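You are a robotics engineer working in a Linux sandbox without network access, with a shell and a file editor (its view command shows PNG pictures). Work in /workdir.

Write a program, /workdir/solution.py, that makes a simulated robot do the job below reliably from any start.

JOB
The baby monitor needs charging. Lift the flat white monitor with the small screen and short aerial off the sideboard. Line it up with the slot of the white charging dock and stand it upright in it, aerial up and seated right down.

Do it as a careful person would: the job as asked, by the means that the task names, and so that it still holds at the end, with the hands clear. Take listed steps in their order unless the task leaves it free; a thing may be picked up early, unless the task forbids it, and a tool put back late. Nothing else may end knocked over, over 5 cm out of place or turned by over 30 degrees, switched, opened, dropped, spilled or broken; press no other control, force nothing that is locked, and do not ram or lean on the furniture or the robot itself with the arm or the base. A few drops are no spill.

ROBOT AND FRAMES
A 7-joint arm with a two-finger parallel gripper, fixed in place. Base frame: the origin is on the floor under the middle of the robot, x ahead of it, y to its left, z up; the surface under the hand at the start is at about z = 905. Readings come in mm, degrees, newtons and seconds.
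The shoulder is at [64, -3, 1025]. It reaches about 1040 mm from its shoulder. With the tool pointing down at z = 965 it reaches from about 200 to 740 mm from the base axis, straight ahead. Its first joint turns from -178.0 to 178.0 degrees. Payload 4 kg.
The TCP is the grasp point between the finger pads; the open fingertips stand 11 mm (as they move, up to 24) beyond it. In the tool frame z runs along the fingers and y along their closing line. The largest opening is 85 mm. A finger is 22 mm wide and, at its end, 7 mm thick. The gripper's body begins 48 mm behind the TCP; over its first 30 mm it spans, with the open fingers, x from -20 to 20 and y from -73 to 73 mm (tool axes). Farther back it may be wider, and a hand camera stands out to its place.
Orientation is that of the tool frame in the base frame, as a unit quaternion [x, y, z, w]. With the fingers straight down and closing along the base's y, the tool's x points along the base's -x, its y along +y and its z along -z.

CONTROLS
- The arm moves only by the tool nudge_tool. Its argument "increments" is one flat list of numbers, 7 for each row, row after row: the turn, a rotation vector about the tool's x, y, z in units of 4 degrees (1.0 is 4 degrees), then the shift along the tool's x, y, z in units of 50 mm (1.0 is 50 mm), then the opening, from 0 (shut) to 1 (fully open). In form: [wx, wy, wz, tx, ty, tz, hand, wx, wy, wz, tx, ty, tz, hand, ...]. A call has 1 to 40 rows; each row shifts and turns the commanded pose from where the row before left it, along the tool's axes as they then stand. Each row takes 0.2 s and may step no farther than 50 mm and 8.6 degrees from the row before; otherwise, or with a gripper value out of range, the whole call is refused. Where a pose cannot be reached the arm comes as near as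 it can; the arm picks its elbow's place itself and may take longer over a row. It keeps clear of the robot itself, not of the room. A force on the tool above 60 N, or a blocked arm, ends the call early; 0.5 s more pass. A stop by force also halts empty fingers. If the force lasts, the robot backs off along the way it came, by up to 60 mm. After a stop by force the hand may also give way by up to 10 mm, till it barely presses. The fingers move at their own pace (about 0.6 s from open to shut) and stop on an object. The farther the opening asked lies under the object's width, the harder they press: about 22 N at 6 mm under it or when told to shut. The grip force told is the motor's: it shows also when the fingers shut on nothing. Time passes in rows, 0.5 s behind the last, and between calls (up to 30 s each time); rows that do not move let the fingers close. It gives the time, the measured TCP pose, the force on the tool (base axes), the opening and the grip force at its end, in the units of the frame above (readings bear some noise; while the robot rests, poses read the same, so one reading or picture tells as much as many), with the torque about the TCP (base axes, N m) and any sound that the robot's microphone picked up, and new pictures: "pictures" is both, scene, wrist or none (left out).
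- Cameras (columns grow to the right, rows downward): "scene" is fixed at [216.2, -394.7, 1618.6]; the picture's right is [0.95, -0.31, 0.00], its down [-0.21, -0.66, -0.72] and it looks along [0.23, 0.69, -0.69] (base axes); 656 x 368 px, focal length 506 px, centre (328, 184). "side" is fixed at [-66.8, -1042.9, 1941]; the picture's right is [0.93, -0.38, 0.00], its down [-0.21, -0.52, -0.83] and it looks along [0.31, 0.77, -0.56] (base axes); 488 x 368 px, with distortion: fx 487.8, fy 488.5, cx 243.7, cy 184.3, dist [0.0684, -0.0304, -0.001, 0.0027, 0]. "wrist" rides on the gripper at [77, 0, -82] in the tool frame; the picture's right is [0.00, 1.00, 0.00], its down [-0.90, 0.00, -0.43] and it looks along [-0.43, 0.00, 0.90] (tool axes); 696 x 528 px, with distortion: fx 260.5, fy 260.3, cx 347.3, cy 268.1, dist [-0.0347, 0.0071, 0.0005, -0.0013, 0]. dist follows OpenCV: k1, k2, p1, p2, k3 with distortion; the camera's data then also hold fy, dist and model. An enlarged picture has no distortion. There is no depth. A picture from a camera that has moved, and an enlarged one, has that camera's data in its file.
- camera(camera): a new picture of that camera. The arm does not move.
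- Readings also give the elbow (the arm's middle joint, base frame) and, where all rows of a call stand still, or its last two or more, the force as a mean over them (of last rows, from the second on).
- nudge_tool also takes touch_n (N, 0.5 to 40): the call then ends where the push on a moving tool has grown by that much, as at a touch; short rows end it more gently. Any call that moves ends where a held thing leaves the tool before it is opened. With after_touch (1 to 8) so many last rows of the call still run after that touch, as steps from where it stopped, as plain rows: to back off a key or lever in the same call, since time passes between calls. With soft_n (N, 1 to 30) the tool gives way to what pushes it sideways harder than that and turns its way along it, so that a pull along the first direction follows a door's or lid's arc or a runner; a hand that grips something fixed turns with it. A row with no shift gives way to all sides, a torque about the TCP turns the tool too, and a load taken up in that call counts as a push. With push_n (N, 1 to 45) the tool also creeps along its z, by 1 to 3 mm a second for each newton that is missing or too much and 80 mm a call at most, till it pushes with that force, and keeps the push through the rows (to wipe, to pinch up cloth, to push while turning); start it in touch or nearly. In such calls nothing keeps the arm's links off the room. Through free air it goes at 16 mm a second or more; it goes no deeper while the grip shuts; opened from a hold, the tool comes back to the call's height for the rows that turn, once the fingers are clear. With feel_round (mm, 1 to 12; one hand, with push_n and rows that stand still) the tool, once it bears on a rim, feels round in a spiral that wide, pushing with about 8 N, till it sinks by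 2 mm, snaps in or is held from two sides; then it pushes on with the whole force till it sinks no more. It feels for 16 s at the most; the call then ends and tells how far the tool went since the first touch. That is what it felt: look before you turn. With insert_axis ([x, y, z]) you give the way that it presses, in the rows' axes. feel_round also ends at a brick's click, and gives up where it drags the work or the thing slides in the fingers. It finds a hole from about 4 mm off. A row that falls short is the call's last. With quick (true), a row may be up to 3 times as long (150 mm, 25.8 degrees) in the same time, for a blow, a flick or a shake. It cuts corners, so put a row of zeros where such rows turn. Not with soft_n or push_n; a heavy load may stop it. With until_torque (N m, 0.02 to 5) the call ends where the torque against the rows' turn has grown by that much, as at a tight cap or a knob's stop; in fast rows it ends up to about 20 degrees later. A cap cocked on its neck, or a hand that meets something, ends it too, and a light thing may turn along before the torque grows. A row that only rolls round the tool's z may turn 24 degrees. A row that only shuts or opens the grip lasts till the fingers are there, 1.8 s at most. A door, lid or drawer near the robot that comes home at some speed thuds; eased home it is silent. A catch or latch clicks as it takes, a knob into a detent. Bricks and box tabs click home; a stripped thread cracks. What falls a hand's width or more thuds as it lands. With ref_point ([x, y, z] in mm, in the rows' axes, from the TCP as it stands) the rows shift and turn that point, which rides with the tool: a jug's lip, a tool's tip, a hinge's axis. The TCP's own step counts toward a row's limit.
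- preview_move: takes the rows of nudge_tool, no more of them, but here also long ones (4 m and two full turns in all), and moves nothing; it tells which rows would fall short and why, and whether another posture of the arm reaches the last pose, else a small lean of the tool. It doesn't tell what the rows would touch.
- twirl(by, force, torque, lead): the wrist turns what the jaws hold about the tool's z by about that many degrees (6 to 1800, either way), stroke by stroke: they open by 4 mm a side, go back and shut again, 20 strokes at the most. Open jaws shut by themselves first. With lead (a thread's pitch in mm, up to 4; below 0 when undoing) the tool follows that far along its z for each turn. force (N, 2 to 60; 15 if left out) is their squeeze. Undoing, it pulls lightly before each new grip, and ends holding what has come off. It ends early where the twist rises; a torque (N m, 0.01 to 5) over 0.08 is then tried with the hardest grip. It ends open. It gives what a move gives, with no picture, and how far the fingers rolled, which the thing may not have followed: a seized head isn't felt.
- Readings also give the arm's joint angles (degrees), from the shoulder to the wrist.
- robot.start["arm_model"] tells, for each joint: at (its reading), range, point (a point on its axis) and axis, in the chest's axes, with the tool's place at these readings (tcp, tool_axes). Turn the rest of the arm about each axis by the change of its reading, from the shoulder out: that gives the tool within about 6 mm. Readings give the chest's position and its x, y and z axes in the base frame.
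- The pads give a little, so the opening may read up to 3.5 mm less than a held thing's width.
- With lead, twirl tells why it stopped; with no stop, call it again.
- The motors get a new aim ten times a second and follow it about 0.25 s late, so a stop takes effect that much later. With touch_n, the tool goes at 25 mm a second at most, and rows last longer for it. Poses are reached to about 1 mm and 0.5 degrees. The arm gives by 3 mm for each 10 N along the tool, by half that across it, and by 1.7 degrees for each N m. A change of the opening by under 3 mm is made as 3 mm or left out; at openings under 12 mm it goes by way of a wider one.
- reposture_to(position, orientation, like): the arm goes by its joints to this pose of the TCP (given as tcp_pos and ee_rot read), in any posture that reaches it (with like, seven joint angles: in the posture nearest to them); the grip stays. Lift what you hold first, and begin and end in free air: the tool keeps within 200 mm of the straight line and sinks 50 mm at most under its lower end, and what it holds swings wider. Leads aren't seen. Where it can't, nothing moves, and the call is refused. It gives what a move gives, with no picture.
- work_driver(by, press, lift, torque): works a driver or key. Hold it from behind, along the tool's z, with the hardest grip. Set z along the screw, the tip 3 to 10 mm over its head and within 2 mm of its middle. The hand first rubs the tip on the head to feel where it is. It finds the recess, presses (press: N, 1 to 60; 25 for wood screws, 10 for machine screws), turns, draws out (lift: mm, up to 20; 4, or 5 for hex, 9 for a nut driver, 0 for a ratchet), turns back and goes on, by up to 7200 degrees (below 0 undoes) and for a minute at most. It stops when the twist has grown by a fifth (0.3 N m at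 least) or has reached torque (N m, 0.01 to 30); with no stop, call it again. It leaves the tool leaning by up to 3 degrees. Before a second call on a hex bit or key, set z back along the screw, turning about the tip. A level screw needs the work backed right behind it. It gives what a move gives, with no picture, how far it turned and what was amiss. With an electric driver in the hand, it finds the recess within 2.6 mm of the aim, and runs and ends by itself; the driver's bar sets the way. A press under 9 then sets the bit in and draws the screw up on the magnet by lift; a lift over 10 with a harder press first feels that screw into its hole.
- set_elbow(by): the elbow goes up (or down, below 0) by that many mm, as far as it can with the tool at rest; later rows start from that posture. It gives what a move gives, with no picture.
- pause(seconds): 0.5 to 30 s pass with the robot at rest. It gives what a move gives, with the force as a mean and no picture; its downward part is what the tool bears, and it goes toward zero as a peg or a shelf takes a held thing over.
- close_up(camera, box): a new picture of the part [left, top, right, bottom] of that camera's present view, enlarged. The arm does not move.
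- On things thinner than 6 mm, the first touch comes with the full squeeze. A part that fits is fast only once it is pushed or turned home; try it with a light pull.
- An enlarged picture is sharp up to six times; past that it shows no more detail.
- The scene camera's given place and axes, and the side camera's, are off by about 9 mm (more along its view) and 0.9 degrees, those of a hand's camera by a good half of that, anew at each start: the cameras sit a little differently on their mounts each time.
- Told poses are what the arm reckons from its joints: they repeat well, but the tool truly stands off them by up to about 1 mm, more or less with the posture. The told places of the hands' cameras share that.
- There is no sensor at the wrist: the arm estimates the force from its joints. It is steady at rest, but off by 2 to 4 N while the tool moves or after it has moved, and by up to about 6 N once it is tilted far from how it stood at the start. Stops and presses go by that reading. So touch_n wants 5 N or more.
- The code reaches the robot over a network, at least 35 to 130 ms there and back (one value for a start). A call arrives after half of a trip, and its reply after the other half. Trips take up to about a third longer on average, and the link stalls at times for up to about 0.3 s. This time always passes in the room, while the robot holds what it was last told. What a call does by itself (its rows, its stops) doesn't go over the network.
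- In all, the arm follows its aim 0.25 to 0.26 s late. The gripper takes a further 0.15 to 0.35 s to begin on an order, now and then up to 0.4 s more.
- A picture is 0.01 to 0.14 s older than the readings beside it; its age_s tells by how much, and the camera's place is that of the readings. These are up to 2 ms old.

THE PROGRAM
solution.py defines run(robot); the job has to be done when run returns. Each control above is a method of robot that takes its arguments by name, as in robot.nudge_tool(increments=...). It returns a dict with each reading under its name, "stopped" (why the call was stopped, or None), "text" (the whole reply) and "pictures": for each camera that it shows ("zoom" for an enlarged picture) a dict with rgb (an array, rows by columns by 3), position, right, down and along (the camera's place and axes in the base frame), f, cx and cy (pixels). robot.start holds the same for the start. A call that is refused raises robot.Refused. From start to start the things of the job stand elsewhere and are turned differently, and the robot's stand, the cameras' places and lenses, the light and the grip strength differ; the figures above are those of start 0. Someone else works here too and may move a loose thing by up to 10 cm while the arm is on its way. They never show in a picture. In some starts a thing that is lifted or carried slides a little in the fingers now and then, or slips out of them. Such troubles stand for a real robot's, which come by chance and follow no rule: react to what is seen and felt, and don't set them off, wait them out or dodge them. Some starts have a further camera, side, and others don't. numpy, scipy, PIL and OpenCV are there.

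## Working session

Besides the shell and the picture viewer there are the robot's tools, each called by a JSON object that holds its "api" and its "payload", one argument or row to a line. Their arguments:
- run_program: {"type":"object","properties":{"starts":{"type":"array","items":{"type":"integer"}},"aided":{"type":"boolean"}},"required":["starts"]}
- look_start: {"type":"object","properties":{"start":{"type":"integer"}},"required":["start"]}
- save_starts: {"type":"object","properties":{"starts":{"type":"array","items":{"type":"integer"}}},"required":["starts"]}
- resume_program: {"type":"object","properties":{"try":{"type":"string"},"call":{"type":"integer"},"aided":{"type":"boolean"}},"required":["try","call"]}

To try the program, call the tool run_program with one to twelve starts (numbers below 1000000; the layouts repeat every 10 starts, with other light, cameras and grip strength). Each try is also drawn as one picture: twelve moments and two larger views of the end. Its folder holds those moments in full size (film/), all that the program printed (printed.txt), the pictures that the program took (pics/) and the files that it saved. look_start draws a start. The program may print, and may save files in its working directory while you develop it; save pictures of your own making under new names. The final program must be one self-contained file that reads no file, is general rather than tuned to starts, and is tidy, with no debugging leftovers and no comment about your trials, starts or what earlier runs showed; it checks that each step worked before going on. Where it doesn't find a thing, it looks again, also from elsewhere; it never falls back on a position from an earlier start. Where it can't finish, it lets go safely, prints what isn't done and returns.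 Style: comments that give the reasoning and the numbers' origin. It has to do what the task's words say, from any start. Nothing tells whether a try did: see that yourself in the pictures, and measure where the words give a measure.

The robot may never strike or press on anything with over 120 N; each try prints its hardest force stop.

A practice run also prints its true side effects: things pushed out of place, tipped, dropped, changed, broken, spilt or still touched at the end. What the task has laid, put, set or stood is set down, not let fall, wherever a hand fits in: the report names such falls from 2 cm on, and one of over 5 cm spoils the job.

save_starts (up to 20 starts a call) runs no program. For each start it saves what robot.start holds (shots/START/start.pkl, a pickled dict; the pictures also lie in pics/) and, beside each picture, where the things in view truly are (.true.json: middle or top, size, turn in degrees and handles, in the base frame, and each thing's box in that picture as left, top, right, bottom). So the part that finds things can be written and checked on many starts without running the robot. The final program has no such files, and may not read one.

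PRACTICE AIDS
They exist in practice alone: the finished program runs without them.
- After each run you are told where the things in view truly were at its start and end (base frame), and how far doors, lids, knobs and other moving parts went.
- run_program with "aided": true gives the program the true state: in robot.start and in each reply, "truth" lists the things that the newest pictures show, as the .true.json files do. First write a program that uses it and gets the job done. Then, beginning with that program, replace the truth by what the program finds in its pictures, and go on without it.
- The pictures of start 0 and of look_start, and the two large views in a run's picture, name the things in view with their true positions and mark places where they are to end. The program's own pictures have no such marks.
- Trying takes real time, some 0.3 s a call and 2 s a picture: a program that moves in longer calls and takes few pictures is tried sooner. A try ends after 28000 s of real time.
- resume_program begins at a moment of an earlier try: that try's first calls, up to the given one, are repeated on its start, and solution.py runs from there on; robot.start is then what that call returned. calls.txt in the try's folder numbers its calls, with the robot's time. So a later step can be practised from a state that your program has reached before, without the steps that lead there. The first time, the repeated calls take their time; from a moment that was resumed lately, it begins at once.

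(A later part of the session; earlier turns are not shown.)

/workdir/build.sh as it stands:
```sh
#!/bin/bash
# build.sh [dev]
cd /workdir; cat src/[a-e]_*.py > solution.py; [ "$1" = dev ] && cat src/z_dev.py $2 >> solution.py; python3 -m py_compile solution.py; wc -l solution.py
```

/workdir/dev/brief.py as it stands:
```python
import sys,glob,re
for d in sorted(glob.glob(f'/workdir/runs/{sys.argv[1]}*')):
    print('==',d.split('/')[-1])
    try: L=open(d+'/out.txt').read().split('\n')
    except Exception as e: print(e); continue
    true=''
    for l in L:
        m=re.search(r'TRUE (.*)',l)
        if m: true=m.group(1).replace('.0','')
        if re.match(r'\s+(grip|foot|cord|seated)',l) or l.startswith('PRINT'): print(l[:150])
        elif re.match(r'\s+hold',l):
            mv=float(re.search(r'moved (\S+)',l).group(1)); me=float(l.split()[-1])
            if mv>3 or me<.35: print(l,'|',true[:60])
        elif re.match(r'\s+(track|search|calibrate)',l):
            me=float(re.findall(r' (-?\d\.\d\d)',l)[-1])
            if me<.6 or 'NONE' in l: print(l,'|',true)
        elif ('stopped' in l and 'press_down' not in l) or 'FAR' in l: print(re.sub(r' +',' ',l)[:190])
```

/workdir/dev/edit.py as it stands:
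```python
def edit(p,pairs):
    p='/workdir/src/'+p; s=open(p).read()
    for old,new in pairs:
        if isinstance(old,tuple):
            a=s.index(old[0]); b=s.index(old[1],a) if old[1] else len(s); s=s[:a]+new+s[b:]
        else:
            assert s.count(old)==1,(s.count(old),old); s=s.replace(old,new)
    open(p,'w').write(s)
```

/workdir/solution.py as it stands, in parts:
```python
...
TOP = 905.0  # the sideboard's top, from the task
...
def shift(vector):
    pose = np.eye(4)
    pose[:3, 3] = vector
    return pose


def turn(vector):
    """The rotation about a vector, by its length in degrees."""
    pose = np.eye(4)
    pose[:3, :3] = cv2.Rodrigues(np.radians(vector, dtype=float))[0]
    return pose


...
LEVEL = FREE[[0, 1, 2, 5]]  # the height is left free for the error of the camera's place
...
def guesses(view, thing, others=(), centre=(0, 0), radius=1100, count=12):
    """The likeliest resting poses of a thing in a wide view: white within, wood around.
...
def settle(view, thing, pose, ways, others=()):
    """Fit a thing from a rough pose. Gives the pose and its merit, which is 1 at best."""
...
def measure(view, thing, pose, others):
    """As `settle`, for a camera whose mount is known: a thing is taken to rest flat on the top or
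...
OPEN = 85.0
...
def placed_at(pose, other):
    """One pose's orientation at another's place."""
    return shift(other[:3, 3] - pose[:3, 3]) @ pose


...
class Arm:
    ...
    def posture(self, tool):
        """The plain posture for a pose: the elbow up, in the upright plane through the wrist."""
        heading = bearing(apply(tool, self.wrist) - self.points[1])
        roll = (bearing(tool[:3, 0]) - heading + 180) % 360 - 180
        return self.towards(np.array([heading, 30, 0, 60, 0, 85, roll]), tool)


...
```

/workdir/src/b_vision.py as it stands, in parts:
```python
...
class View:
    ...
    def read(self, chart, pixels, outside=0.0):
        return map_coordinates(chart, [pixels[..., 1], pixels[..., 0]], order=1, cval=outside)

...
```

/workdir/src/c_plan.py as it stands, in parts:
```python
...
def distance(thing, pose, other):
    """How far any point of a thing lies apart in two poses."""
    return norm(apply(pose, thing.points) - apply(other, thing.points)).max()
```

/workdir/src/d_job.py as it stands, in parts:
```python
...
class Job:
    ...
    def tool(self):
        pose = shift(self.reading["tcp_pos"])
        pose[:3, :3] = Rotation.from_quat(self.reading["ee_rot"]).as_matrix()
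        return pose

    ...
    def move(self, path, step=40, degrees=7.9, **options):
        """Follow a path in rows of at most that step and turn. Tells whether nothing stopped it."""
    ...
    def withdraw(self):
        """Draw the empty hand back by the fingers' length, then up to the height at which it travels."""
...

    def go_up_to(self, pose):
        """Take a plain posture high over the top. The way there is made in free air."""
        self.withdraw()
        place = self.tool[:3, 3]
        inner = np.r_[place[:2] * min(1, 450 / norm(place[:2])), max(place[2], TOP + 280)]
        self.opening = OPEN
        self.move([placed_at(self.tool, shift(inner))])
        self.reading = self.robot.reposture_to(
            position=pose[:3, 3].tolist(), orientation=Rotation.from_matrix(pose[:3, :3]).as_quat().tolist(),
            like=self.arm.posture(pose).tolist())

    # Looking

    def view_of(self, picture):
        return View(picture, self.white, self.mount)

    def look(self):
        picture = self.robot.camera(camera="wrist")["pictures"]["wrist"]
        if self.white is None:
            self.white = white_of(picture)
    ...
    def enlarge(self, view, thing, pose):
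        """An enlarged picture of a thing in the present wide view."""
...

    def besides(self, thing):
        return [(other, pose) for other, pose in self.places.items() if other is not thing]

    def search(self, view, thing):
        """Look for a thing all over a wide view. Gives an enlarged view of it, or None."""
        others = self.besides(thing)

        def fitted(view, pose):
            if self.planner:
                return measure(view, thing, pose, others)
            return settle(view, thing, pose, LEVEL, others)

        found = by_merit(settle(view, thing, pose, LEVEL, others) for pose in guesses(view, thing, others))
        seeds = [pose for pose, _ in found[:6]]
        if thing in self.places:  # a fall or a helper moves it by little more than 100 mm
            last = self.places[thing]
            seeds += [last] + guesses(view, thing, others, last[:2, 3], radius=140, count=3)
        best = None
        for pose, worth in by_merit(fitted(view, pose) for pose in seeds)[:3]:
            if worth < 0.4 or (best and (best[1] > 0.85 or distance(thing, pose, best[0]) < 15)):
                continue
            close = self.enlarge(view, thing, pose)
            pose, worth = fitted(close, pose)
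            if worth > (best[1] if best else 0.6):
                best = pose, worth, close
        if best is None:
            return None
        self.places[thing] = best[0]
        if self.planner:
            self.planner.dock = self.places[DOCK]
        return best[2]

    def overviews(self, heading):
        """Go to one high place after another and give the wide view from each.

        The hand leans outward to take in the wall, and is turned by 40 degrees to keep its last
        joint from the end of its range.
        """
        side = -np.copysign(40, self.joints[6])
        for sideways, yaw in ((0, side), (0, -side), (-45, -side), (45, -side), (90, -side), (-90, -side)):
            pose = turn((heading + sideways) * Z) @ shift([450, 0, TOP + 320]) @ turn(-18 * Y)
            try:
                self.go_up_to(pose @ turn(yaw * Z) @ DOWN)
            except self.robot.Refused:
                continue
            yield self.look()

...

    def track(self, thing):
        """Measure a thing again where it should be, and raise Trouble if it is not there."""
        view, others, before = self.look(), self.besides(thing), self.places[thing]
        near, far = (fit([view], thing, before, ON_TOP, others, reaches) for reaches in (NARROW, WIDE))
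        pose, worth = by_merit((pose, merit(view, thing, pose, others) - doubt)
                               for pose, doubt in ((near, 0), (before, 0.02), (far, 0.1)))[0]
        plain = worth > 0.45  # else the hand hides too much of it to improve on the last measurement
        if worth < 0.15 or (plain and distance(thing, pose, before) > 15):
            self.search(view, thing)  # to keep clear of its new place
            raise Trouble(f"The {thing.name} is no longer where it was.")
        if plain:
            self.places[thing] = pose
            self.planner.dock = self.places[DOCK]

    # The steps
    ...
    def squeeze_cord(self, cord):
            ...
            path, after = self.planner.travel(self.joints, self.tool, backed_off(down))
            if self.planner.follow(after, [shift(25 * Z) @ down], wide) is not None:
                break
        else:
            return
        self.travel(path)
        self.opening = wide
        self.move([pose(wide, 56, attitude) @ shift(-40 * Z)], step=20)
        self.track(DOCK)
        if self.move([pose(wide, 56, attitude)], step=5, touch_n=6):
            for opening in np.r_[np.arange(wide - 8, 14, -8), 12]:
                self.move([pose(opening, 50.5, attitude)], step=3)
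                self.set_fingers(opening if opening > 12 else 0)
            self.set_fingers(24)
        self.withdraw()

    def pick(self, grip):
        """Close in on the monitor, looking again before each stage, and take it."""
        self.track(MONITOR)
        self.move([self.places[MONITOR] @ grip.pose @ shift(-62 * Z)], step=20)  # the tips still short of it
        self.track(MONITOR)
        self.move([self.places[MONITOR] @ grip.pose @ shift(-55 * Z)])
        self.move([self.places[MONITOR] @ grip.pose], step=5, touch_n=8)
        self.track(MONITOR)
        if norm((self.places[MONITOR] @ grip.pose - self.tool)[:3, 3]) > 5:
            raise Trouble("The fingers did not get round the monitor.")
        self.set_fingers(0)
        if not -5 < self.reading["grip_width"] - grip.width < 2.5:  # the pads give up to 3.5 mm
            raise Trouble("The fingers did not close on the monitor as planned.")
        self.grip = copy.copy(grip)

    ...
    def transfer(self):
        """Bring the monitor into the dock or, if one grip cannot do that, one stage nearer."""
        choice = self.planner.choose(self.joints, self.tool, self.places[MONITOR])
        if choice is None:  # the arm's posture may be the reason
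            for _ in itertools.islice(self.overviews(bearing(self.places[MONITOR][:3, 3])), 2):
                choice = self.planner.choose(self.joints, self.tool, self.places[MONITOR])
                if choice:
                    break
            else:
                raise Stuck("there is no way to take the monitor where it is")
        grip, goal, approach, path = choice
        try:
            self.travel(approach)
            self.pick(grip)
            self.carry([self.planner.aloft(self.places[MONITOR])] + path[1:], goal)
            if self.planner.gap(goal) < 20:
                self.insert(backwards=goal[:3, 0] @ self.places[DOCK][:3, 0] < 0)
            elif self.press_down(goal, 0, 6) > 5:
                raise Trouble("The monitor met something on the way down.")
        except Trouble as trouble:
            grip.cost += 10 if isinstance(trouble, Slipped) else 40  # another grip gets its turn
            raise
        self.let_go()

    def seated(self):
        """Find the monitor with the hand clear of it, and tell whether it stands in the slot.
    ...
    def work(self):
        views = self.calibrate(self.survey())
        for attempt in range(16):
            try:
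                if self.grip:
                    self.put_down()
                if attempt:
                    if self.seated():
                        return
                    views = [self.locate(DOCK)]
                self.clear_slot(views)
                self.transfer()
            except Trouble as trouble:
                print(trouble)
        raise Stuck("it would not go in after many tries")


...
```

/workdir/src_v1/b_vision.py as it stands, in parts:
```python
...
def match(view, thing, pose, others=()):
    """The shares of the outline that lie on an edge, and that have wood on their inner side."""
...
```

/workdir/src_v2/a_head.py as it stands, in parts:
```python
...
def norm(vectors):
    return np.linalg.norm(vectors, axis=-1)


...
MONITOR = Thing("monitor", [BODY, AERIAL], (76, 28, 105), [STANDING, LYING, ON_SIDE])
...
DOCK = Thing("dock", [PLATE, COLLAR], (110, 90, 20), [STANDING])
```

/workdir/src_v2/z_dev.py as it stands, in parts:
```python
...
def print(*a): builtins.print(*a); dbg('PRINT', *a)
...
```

```bash
cd /workdir && python3 dev/brief.py 020_start6[4689] | cut -c1-165; sed -n '/stale dock/,$p' runs/020_start68/out.txt | grep -v "carry/\|  camera" | cut -c1-170 | tail -42
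```

```text
== 020_start64
      cord None
PRINT SCENARIO stale monitor [-63.4  55.4   0. ]
PRINT The monitor is no longer where it was.
      seated False [ 30.3 271.3   0. ] yaw -85.7 tilt 0.0
      cord None
PRINT SCENARIO stale dock [-42.8 -23.3   0. ]
      grip 28 [-4.  0. 79.] [ 0.3  0.  -1. ] [ 1.  -0.   0.3]
PRINT The dock is no longer where it was.
      foot 1.2
      seated False [ 25.2 153.2   0. ] yaw -172.8 tilt 0.0
      cord None
      grip 76 [ 0.  0. 75.] [ 0.   0.6 -0.8] [-0.  -0.8 -0.6]
      hold [-0.8  1.7 76.7] [ 0.   0.6 -0.8] foot 33.1 moved 3.6 merit 0.76 | m [652, -4, 1007] yaw -54 tilt 0 foot 34 d [798, 49, 920] 12
      foot 11.2
      seated True [ 0.9 -2.1 12. ] yaw -179.9 tilt 0.0
PRINT The monitor stands in its dock, seated right down.
== 020_start66
      cord None
PRINT SCENARIO stale monitor [52.4  4.5  0. ]
PRINT The monitor is no longer where it was.
      seated False [-426.1  -31.1    0. ] yaw 29.4 tilt 0.0
      cord None
PRINT SCENARIO stale dock [  1.6 -39.4   0. ]
      track monitor [ 679.4 -265.5    0. ] yaw 127.3 tilt 0.0  0.58 | m [680, -265, 972] yaw 127 tilt 0 foot 0 d [589, 152, 920] 98
      grip 76 [ 0.  0. 75.] [-0.  -0.6 -0.8] [ 0.   0.8 -0.6]
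      hold [ 0.4  0.8 77.1] [-0.  -0.5 -0.8] foot 32.0 moved 4.3 merit 0.69 | m [680, -265, 1006] yaw 127 tilt 0 foot 34 d [589, 152, 920]
PRINT The dock is no longer where it was.
      foot -0.9
      seated False [155.4   5.1   0. ] yaw -155.4 tilt 0.0
      cord None
      grip 28 [-3.  0. 77.] [ 0.  0. -1.] [-1.  0. -0.]
      foot 10.3
      seated True [ 0.5 -0.  12. ] yaw -0.5 tilt 0.0
PRINT The monitor stands in its dock, seated right down.
== 020_start68
      cord None
PRINT SCENARIO stale monitor [-11.6 -18.7   0. ]
      track monitor [ 694.2 -200.6    0. ] yaw -161.8 tilt 0.0  0.31 | m [701, -180, 972] yaw -153 tilt 0 foot 0 d [538, 163, 920] 173
      track monitor [ 694.2 -200.6    0. ] yaw -161.8 tilt 0.0  0.25 | m [701, -180, 972] yaw -153 tilt 0 foot 0 d [538, 163, 920] 173
      search monitor [ 694.2 -200.6    0. ] yaw -161.8 tilt 0.0 NONE 0.58 | m [734, -246, 919] yaw -154 tilt 90 foot 0 d [538, 163, 920] 173
      track FAILED monitor 0.58 | m [734, -246, 919] yaw -154 tilt 90 foot 0 d [538, 163, 920] 173
PRINT The monitor is no longer where it was.
      seated False [-203.   327.6   14. ] yaw 32.5 tilt 90.0
      cord None
PRINT SCENARIO stale dock [-15.1  27.7   0. ]
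      track monitor [ 705.2 -185.2   14. ] yaw -154.1 tilt 90.0  0.44 | m [734, -246, 919] yaw -154 tilt 90 foot 0 d [538, 163, 920] 173
      grip 76 [ 0. -4. 52.] [0.  1.  0.3] [-0.   0.3 -1. ]
      hold [ 0.7 -5.9 49.9] [-0.   1.   0.3] foot 30.7 moved 3.6 merit 0.54 | m [734, -246, 952] yaw -155 tilt 91 foot 32 d [538, 163, 920
      hold [ 0.9 -7.  49.7] [0.  1.  0.3] foot 32.6 moved 3.7 merit 0.55 | m [652, -72, 956] yaw -169 tilt 89 foot 36 d [538, 163, 920]
      foot -1.4
      seated False [-80.8  76.8  14. ] yaw 2.5 tilt 90.0
      grip 76 [ 0. -6. 72.] [ 0.   0.8 -0.6] [-0.  -0.6 -0.8]
      hold [ 0.9 -8.8 71.5] [ 0.   0.8 -0.6] foot 31.9 moved 4.2 merit 0.79 | m [601, 43, 954] yaw 180 tilt 90 foot 34 d [538, 163, 920] 1
      hold [  1.  -10.3  73.4] [-0.   0.8 -0.7] foot 29.9 moved 5.2 merit 0.79 | m [591, 50, 980] yaw 124 tilt 58 foot 27 d [538, 163, 920] 1
PRINT The monitor has slid in the fingers; allowing for it.
      hold [  0.8 -11.2  78.6] [ 0.   0.7 -0.7] foot 28.4 moved 9.6 merit 0.70 | m [595, 58, 996] yaw 75 tilt 32 foot 26 d [538, 163, 920] 17
PRINT The monitor has slid in the fingers; allowing for it.
      hold [  0.9 -13.2  77.7] [ 0.   0.7 -0.7] foot 34.9 moved 4.0 merit 0.75 | m [598, 57, 1005] yaw 56 tilt 24 foot 32 d [538, 163, 920] 1
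      hold [  0.7 -11.4  79.3] [ 0.   0.7 -0.7] foot 34.1 moved 5.0 merit 0.64 | m [602, 55, 1008] yaw 38 tilt 14 foot 34 d [538, 163, 920] 1
PRINT The monitor has slid in the fingers; allowing for it.
      hold [  0.7 -11.3  84.4] [ 0.   0.7 -0.7] foot 30.9 moved 5.4 merit 0.78 | m [603, 52, 1005] yaw 18 tilt 8 foot 31 d [538, 163, 920] 17
PRINT The monitor has slid in the fingers; allowing for it.
      hold [  0.4 -12.   87.4] [ 0.   0.7 -0.7] foot 47.5 moved 3.8 merit 0.64 | m [560, 123, 1022] yaw -6 tilt 1 foot 49 d [538, 163, 920] 1
      foot 9.9
      seated True [ 0.1 -0.7 12. ] yaw -179.3 tilt 0.0
PRINT The monitor stands in its dock, seated right down.
== 020_start69
      cord 32.0
PRINT The cord lies across the slot; moving it aside.
      cord 35.0
PRINT The cord lies across the slot; moving it aside.
PRINT SCENARIO stale monitor [-57.8  52.3   0. ]
PRINT The monitor is no longer where it was.
      seated False [-252.8   53.8    0. ] yaw 176.1 tilt 0.0
      cord 38.0
PRINT SCENARIO stale dock [65.4 54.1  0. ]
      grip 28 [-9.  0. 82.] [ 0.5  0.  -0.9] [ 0.9 -0.   0.5]
      hold [ -7.8  -0.1 113.7] [ 0.5  0.  -0.9] foot 3.0 moved 99 merit 0.73 | m [469, 324, 976] yaw -43 tilt 1 foot 3 d [305, 524, 920] 14
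PRINT The monitor has slid too far in the fingers.
      seated False [-239.1  134.9    0. ] yaw 177.5 tilt 0.0
      cord 38.0
      grip 28 [-3.  0. 77.] [-0.  0. -1.] [ 1. -0. -0.]
      foot 11.3
      seated True [-3.6  0.1 12. ] yaw -0.6 tilt 0.0
PRINT The monitor stands in its dock, seated right down.
 65 pick                               t=113.7 n=12 p=[600.7  37.5  20. ] F=[0.8, -1.2, 0.3] w=85.1 q=[-21  45  -8  76 -34  74 119]   
      track monitor [600.5 110.2  14. ] yaw -179.4 tilt 90.0  0.80
 67 pick/set_fingers                   t=115.7 n=2 p=[600.7  37.3  20.5] F=[1.5, -1.4, 2.2] w=75.9 q=[-21  45  -8  76 -34  74 119]   
      grip 76 [ 0. -6. 72.] [ 0.   0.8 -0.6] [-0.  -0.6 -0.8]
      hold [ 0.9 -8.8 71.5] [ 0.   0.8 -0.6] foot 31.9 moved 4.2 merit 0.79
      hold [ 1.  -9.3 72. ] [-0.   0.8 -0.6] foot 34.6 moved 1.0 merit 0.79
      hold [ 0.8 -8.9 72. ] [-0.   0.8 -0.6] foot 35.0 moved 0.5 merit 0.78
      hold [  1.  -10.3  73.4] [-0.   0.8 -0.7] foot 29.9 moved 5.2 merit 0.79
PRINT The monitor has slid in the fingers; allowing for it.
      hold [  0.7 -10.3  73.3] [ 0.   0.7 -0.7] foot 35.0 moved 0.4 merit 0.78
      hold [ 0.3 -9.9 73.6] [ 0.   0.7 -0.7] foot 35.2 moved 0.7 merit 0.76
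      hold [ 1.  -9.5 73.5] [ 0.   0.8 -0.7] foot 35.0 moved 1.1 merit 0.71
      hold [  0.8 -11.2  78.6] [ 0.   0.7 -0.7] foot 28.4 moved 9.6 merit 0.70
PRINT The monitor has slid in the fingers; allowing for it.
      hold [  0.6 -11.5  78.5] [ 0.   0.7 -0.7] foot 35.2 moved 0.7 merit 0.72
      hold [  0.9 -13.2  77.7] [ 0.   0.7 -0.7] foot 34.9 moved 4.0 merit 0.75
      hold [  0.7 -11.4  79.3] [ 0.   0.7 -0.7] foot 34.1 moved 5.0 merit 0.64
PRINT The monitor has slid in the fingers; allowing for it.
      hold [  0.6 -11.4  79.1] [ 0.   0.7 -0.7] foot 34.7 moved 0.4 merit 0.64
      hold [  0.7 -11.3  84.4] [ 0.   0.7 -0.7] foot 30.9 moved 5.4 merit 0.78
PRINT The monitor has slid in the fingers; allowing for it.
      hold [  0.7 -11.8  84.4] [ 0.   0.7 -0.7] foot 34.5 moved 0.7 merit 0.76
      hold [  0.4 -11.8  84.7] [ 0.   0.7 -0.7] foot 34.9 moved 0.6 merit 0.73
      hold [  0.4 -12.5  84. ] [ 0.   0.7 -0.7] foot 34.8 moved 1.5 merit 0.74
100 insert/move_held                   t=157.2 n=6 p=[579.4  74.6 133.3] F=[3.2, -1.1, -1.5] w=75.9 q=[  1  34  28  81 -56  90 -60]   
      hold [  0.4 -12.7  83.7] [ 0.   0.7 -0.7] foot 49.6 moved 0.4 merit 0.69
102 insert/move_held                   t=158.9 n=5 p=[558.8 113.1 135. ] F=[2.3, -1.9, -2.1] w=75.9 q=[  6  30  28  88 -56  85 -61]   
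      hold [  0.4 -12.   87.4] [ 0.   0.7 -0.7] foot 47.5 moved 3.8 merit 0.64
104 insert/move_held                   t=160.6 n=5 p=[536.8 150.1 137.5] F=[2.8, -2.3, -1.4] w=75.9 q=[ 11  26  28  93 -57  81 -62]   
      hold [  0.3 -10.7  88.1] [ 0.   0.7 -0.7] foot 49.4 moved 1.5 merit 0.69
      track dock [538.1 164.8   0. ] yaw 173.5 tilt 0.0  0.90
107 insert/move_held                   t=162.2 n=4 p=[537.7 154.5 125.5] F=[1.0, -1.5, -0.4] w=75.9 q=[ 11  27  28  94 -57  80 -61]   
108 insert/press_down/move_held        t=165.2 n=12 p=[537.7 153.   98. ] F=[1.5, -0.7, 0.6] w=75.9 q=[ 10  29  27  97 -59  77 -57] stopped in row 12: the force on the to
      foot 9.9
109 let_go/set_fingers                 t=166.6 n=2 p=[537.7 153.   98. ] F=[1.8, -0.5, 0.3] w=85.1 q=[ 10  29  27  97 -59  77 -57]   
110 let_go                             t=168.7 n=8 p=[528.1  71.4 183.7] F=[1.8, -1.1, -0.9] w=85.1 q=[  2  25  30  86 -53  93 -62]   
111 seated/locate/view_closely/travel  t=170.3 n=5 p=[531.8 150.2 192.4] F=[0.2, -1.2, -0.1] w=85.1 q=[ 29  21  30  75 -25  84 -88]   
113 seated/locate/search/enlarge       close_up TRUE m [539.0, 163.0, 985.0] yaw -7.0 tilt 0 foot 12.0 d [538.0, 163.0, 920.0] 173.0
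      search monitor [538.4 163.   12. ] yaw -5.9 tilt 0.0  1.00
      track dock [538.4 162.3   0. ] yaw 173.5 tilt 0.0  0.77
      seated True [ 0.1 -0.7 12. ] yaw -179.3 tilt 0.0
PRINT The monitor stands in its dock, seated right down.
```

```bash
cd /workdir && python3 - <<'E'
import glob,re,numpy as np
A={0:[],1:[],2:[],'d':[]}
for d in sorted(glob.glob('runs/01[3-9]*')+glob.glob('runs/020*')):
    try: L=open(d+'/out.txt').read().split('\n')
    except: continue
    k=0
    for l in L:
        if re.match(r'\s*\d+ travel',l): k=0
        if l.strip().startswith('track monitor'): A[min(k,2)].append(float(l.split()[-1])); k+=1
        if l.strip().startswith('track dock'): A['d'].append(float(l.split()[-1]))
for k,v in A.items(): print(k,len(v),sorted(v)[:12])
exec(open('dev/edit.py').read())
edit('d_job.py',[
('''    def track(self, thing):
        """Measure a thing again where it should be, and raise Trouble if it is not there."""
''','''    def track(self, thing, hidden=False):
        """Measure a thing again where it should be, and raise Trouble if it is not there.

        Where the hand may hide most of it, it is enough that no wood shows in its place.
        """
'''),
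("""        plain = worth > 0.45  # else the hand hides too much of it to improve on the last measurement
        if worth < 0.15 or (plain and distance(thing, pose, before) > 15):
""","""        plain = worth > 0.42
        if distance(thing, pose, before) > 15 if plain else not (hidden and worth > 0.15):
"""),
("""        self.track(MONITOR)
        if norm(""","""        self.track(MONITOR, hidden=True)
        if norm("""),
("""            self.track(DOCK)
            goal = self""","""            self.track(DOCK, hidden=True)
            goal = self"""),
("""        self.track(DOCK)
        inside""","""        self.track(DOCK, hidden=True)
        inside"""),
("""        self.track(DOCK)
        if self.move""","""        self.track(DOCK)
        if self.move"""),
])
E
```

```text
0 144 [0.31, 0.43, 0.44, 0.46, 0.46, 0.49, 0.49, 0.51, 0.53, 0.53, 0.54, 0.55]
1 130 [0.25, 0.51, 0.52, 0.58, 0.58, 0.59, 0.64, 0.64, 0.68, 0.69, 0.71, 0.72]
2 129 [0.22, 0.38, 0.39, 0.39, 0.42, 0.44, 0.44, 0.48, 0.49, 0.49, 0.49, 0.52]
d 134 [0.36, 0.36, 0.36, 0.37, 0.38, 0.5, 0.52, 0.52, 0.52, 0.52, 0.54, 0.63]
```

```bash
cd /workdir && python3 - <<'E'
exec(open('dev/edit.py').read())
edit('d_job.py',[
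(('    def go_up_to','    # Looking'),'''    def retreat(self):
        """Take the empty hand up and in towards the robot, well clear of the things and the wall."""
        self.withdraw()
        place = self.tool[:3, 3]
        inner = np.r_[place[:2] * min(1, 450 / norm(place[:2])), max(place[2], TOP + 280)]
        self.opening = OPEN
        self.move([placed_at(self.tool, shift(inner))])

    def go_up_to(self, pose):
        """Take the plain posture for a pose high over the top. The way there is made in free air."""
        self.retreat()
        self.reading = self.robot.reposture_to(
            position=pose[:3, 3].tolist(), orientation=Rotation.from_matrix(pose[:3, :3]).as_quat().tolist(),
            like=self.arm.posture(pose).tolist())

'''),
(('    def search','    def overviews'),'''    def search(self, view, thing):
        """Look for a thing all over a wide view. Gives an enlarged view of it, or None."""
        others, last = self.besides(thing), self.places.get(thing)

        def fitted(view, pose):
            if self.planner:
                return measure(view, thing, pose, others)
            return settle(view, thing, pose, LEVEL, others)

        found = by_merit(settle(view, thing, pose, LEVEL, others) for pose in guesses(view, thing, others))
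        seeds = [pose for pose, _ in found[:6]]
        if last is not None:  # a fall or another person moves it by little more than 100 mm
            seeds += [last] + guesses(view, thing, others, last[:2, 3], radius=140, count=3)
        best, best_worth, best_view = None, 0.6, None  # the least merit that counts as found
        for pose, worth in by_merit(fitted(view, pose) for pose in seeds)[:3]:
            if worth < 0.4 or best_worth > 0.85 or (best_view and distance(thing, pose, best) < 15):
                continue
            close = self.enlarge(view, thing, pose)
            pose, worth = fitted(close, pose)
            if worth > best_worth:
                best, best_worth, best_view = pose, worth, close
        if best_view:
            if thing is DOCK and last is not None and best[:3, 0] @ last[:3, 0] < 0:
                best = best @ turn(180 * Z)  # its lamps are easily hidden, so it keeps its front
            self.note(thing, best)
        return best_view

'''),
("""    def besides(self, thing):""",'''    def note(self, thing, pose):
        self.places[thing] = pose
        if self.planner:
            self.planner.dock = self.places[DOCK]

    def besides(self, thing):'''),
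("""            self.places[thing] = pose
            self.planner.dock = self.places[DOCK]
""","""            self.note(thing, pose)
"""),
("""        if distance(thing, pose, before) > 15 if plain else not (hidden and worth > 0.15):
""","""        there = distance(thing, pose, before) < 15 if plain else hidden and worth > 0.15
        if not there:
"""),
("""                    if self.seated():
                        return
""","""                    if self.seated():
                        return self.retreat()
"""),
("            except Trouble as trouble:\n                print(trouble)","            except (Trouble, self.robot.Refused) as trouble:\n                print(trouble)"),
])
E
./build.sh; awk 'length>110{print FILENAME":"FNR": "length}' src/[a-d]_*.py; python3 -m pyflakes solution.py 2>&1 | head; sed -n '/# The steps/,$p' src/d_job.py
```

```text
1289 solution.py
src/c_plan.py:216: 114
src/c_plan.py:293: 112
src/d_job.py:183: 111
src/d_job.py:234: 112
src/d_job.py:259: 116
src/d_job.py:261: 112
src/d_job.py:262: 112
src/d_job.py:290: 114
python3.13: No module named pyflakes
    # The steps

    def survey(self):
        """Find the monitor, the dock and the wall."""
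        wide = None
        for view in self.overviews(self.rough_heading()):
            if MONITOR not in self.places:
                self.search(view, MONITOR)
            if DOCK not in self.places and self.search(view, DOCK):
                wide = view
            if len(self.places) == 2:
                break
        else:
            raise Stuck("the monitor and its dock were not both found")
        self.planner = Planner(self.arm, Room(wide, self.places[DOCK], self.places[MONITOR]), self.places[DOCK])
        return wide

    def calibrate(self, wide):
        """Fit the camera's mount and the dock together, in views from several sides."""
        views = []
        for _ in range(6):
            view = self.view_closely(DOCK, views)
            others = self.besides(DOCK)
            close = self.enlarge(view, DOCK, self.places[DOCK])
            pose, worth = settle(close, DOCK, self.places[DOCK], LEVEL, others)
            if worth < 0.5:  # it has been moved, so the views so far are of no use
                views = [self.locate(DOCK)]
                continue
            views.append(close)
            pose = on_top(*pose[:2, 3], bearing(pose[:3, 0]))
            if len(views) >= 2:
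                pose = fit(views, DOCK, pose, ON_TOP, others, calibrate=True)
                if min(merit(view, DOCK, pose, others) for view in views) > 0.5:
                    break
                views = views[-1:]
            self.places[DOCK] = pose
        else:
            raise Stuck("the dock could not be measured")
        self.mount = wide.mount = views[0].mount
        self.places[DOCK] = max((face_right_way(view, DOCK, pose) for view in views), key=lambda found: found[1])[0]
        # The first view is now better understood.
        self.places[MONITOR] = fit([wide], MONITOR, rested(self.places[MONITOR]), ON_TOP, self.besides(MONITOR))
        self.planner = Planner(self.arm, Room(wide, self.places[DOCK], self.places[MONITOR]), self.places[DOCK])
        return views

    def clear_slot(self, views):
        """If the dock's own cord lies across the slot, ease it to the slot's nearer end."""
        if self.planner.gap(self.places[MONITOR]) < WAITING:  # no room for the hand
            return
        for _ in range(2):
            cord = cord_in_slot(views, self.places[DOCK])
            if cord is None:
                return
            self.aside = -np.copysign(2.5, cord)
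            if abs(cord) > 35.5:  # from there the monitor's rounded corner wedges it aside
                return
            print("The cord lies across the slot; moving it aside.")
            self.squeeze_cord(cord)
            views = [self.locate(DOCK)]

    def squeeze_cord(self, cord):
        """One finger goes into the slot behind the cord, the other outside the slot's end wall.

        Closing them draws the cord to that wall with no net push on the loose dock.
        """
        def pose(opening, outer, attitude):
            tips = [np.copysign(outer - opening / 2, cord), 0, SEAT + 6]
            return self.places[DOCK] @ shift(tips) @ attitude @ shift(-fingertip(opening) * Z)

        wide = 67 - abs(cord)  # 5 mm outside the wall, and 8 mm behind the cord's side
        attitudes = [turn(lean * X) @ turn(yaw * Z) @ DOWN for lean in (0, -15, 15, -25, 25) for yaw in (-90, 90)]
        attitudes.sort(key=lambda attitude: self.planner.cost(backed_off(pose(wide, 56, attitude)), OPEN)
                       + 2 * angle(attitude[:3, 2], -Z))
        for attitude in attitudes:
            down = pose(wide, 56, attitude)
            path, after = self.planner.travel(self.joints, self.tool, backed_off(down))
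            if self.planner.follow(after, [shift(25 * Z) @ down], wide) is not None:
                break
        else:
            return
        self.travel(path)
        self.opening = wide
        self.move([pose(wide, 56, attitude) @ shift(-40 * Z)], step=20)
        self.track(DOCK)
        if self.move([pose(wide, 56, attitude)], step=5, touch_n=6):
            for opening in np.r_[np.arange(wide - 8, 14, -8), 12]:
                self.move([pose(opening, 50.5, attitude)], step=3)
                self.set_fingers(opening if opening > 12 else 0)
            self.set_fingers(24)
        self.withdraw()

    def pick(self, grip):
        """Close in on the monitor, looking again before each stage, and take it."""
        self.track(MONITOR)
        self.move([self.places[MONITOR] @ grip.pose @ shift(-62 * Z)], step=20)  # the tips still short of it
        self.track(MONITOR)
        self.move([self.places[MONITOR] @ grip.pose @ shift(-55 * Z)])
        self.move([self.places[MONITOR] @ grip.pose], step=5, touch_n=8)
        self.track(MONITOR, hidden=True)
        if norm((self.places[MONITOR] @ grip.pose - self.tool)[:3, 3]) > 5:
            raise Trouble("The fingers did not get round the monitor.")
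        self.set_fingers(0)
        if not -5 < self.reading["grip_width"] - grip.width < 2.5:  # the pads give up to 3.5 mm
            raise Trouble("The fingers did not close on the monitor as planned.")
        self.grip = copy.copy(grip)

    def check_hold(self):
        """Measure how the monitor sits in the fingers. Gives how far it has moved in them.

        With the white dock behind it, less of its outline shows: enough for a slide, not for a swing.
        """
        before = self.places[MONITOR]
        clear = self.planner.gap(before) > NEAR
        pose, worth = in_fingers(self.look(), self.tool, before, may_swing=clear)
        if worth < (0.4 if clear else 0.25):
            raise Trouble("The monitor cannot be made out in the fingers.")
        self.places[MONITOR], self.grip.pose = pose, invert(pose) @ self.tool
        # With the TCP beyond the monitor's body, less than half of the pads is on it.
        if lowest(pose) < 3 or (np.abs(self.grip.pose[:3, 3] - MONITOR.middle) > [38, 14, 52]).any():
            raise Slipped("The monitor has slid too far in the fingers.")
        return distance(MONITOR, pose, before)

    def move_held(self, path, **options):
        """Take the monitor along a path, at a walk: 50 mm and 20 degrees a second."""
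        options = {"step": 10, "degrees": 4, **options}
        return self.move([pose @ self.grip.pose for pose in path], **options)

    def carry(self, path, goal):
        """Lift the monitor and follow a path piece by piece, with a look at the hold after each."""
        count = 1
        while path:
            if not self.move_held(path[:count]):
                raise Trouble("Something was in the monitor's way.")
            path, count = path[count:], 3
            if self.check_hold() > 5:
                print("The monitor has slid in the fingers; allowing for it.")
                path = self.planner.carry(self.joints, self.places[MONITOR], self.grip, goal)
                if path is None:
                    raise Trouble("As it is now held, the monitor cannot be brought to its place.")
                count = 1

    def press_down(self, monitor, height, force):
        """Lower the monitor until it is felt to bear. Gives the height of its foot then."""
        self.move_held([hung(monitor, height - 10)], step=3, touch_n=force)
        return lowest(self.places[MONITOR])

    def lift_aside(self, spot):
        """Take the monitor up by more than the slot's depth, and over to a spot on the top."""
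        raised = hung(self.places[MONITOR], max(lowest(self.places[MONITOR]) + RIM - SEAT + 6, OVER))
        self.move_held([raised, shift(np.r_[(spot - apply(raised, MONITOR.middle))[:2], 0]) @ raised])

    def insert(self, backwards):
        """From the free spot: over the slot, line up, and down until it stands on the slot's floor."""
        spot = apply(self.places[MONITOR], MONITOR.middle)
        for aside in self.aside + np.array([0, 0, -2, 2]):
            goal = self.planner.in_dock(backwards)
            start = placed_at(goal, self.places[MONITOR])
            for pose in sweep(hung(start, OVER), hung(goal, OVER), step=48):
                self.move_held([hung(self.places[MONITOR], OVER), pose], step=14)
                self.check_hold()
            self.track(DOCK, hidden=True)
            goal = self.planner.in_dock(backwards, np.clip(aside, -4, 4))
            self.move_held([hung(goal, RIM + 8)], step=4, touch_n=8)
            # A second push adds to the first, to pass a corner that catches on the rim or the cord.
            # If that ends well within the collar, the monitor has only slid a little and is down.
            if self.press_down(goal, SEAT, 8) < SEAT + 3 or self.press_down(goal, SEAT, 14) < SEAT + 8:
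                return
            print("The monitor did not go right down; lifting it to try again.")
            self.lift_aside(spot)
            self.check_hold()
        raise Trouble("The monitor does not go into the slot.")

    def let_go(self):
        opening, self.grip = self.grip.opening, None
        self.set_fingers(opening)
        self.move([clear_of(self.places[MONITOR], self.tool)], step=15)

    def put_down(self):
        """Set the monitor down where it is or, from over the dock, beside that, and let go."""
        gap, height = self.planner.gap(self.places[MONITOR]), lowest(self.places[MONITOR])
        if height > (SEAT + 5 if gap < 8 else 3):
            if gap < NEAR:
                self.lift_aside(self.planner.free_spots(self.places[MONITOR], RESTING)[0])
            monitor = self.places[MONITOR]
            if self.move_held([hung(rested(monitor), lowest(monitor))], touch_n=6):
                self.press_down(rested(monitor), -10, 6)
        self.let_go()

    def transfer(self):
        """Bring the monitor into the dock or, if one grip cannot do that, one stage nearer."""
        choice = self.planner.choose(self.joints, self.tool, self.places[MONITOR])
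        if choice is None:  # the arm's posture may be the reason
            for _ in itertools.islice(self.overviews(bearing(self.places[MONITOR][:3, 3])), 2):
                choice = self.planner.choose(self.joints, self.tool, self.places[MONITOR])
                if choice:
                    break
            else:
                raise Stuck("there is no way to take the monitor where it is")
        grip, goal, approach, path = choice
        try:
            self.travel(approach)
            self.pick(grip)
            self.carry([self.planner.aloft(self.places[MONITOR])] + path[1:], goal)
            if self.planner.gap(goal) < 20:
                self.insert(backwards=goal[:3, 0] @ self.places[DOCK][:3, 0] < 0)
            elif self.press_down(goal, 0, 6) > 5:
                raise Trouble("The monitor met something on the way down.")
        except Trouble as trouble:
            grip.cost += 10 if isinstance(trouble, Slipped) else 40  # another grip gets its turn
            raise
        self.let_go()

    def seated(self):
        """Find the monitor with the hand clear of it, and tell whether it stands in the slot.

        It has 4 and 3 mm of play there, and a fit errs by 2 mm.
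        """
        self.withdraw()
        self.locate(MONITOR)
        if self.planner.gap(self.places[MONITOR]) > 20:
            return False
        self.track(DOCK, hidden=True)
        inside = invert(self.places[DOCK]) @ self.places[MONITOR]
        return (np.abs(inside[:3, 3] - SEAT * Z) < [8, 6, 4]).all() and angle(inside[:3, 2], Z) < 8

    def work(self):
        views = self.calibrate(self.survey())
        for attempt in range(16):
            try:
                if self.grip:
                    self.put_down()
                if attempt:
                    if self.seated():
                        return self.retreat()
                    views = [self.locate(DOCK)]
                self.clear_slot(views)
                self.transfer()
            except (Trouble, self.robot.Refused) as trouble:
                print(trouble)
        raise Stuck("it would not go in after many tries")


def run(robot):
    job = Job(robot)
    try:
        job.work()
        print("The monitor stands in its dock, seated right down.")
    except (Stuck, Trouble, robot.Refused) as reason:
        with contextlib.suppress(Trouble, robot.Refused):
            if job.grip:
                job.put_down()
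        with contextlib.suppress(robot.Refused):
            job.withdraw()
        print(f"The monitor is not in its dock: {reason}")
```

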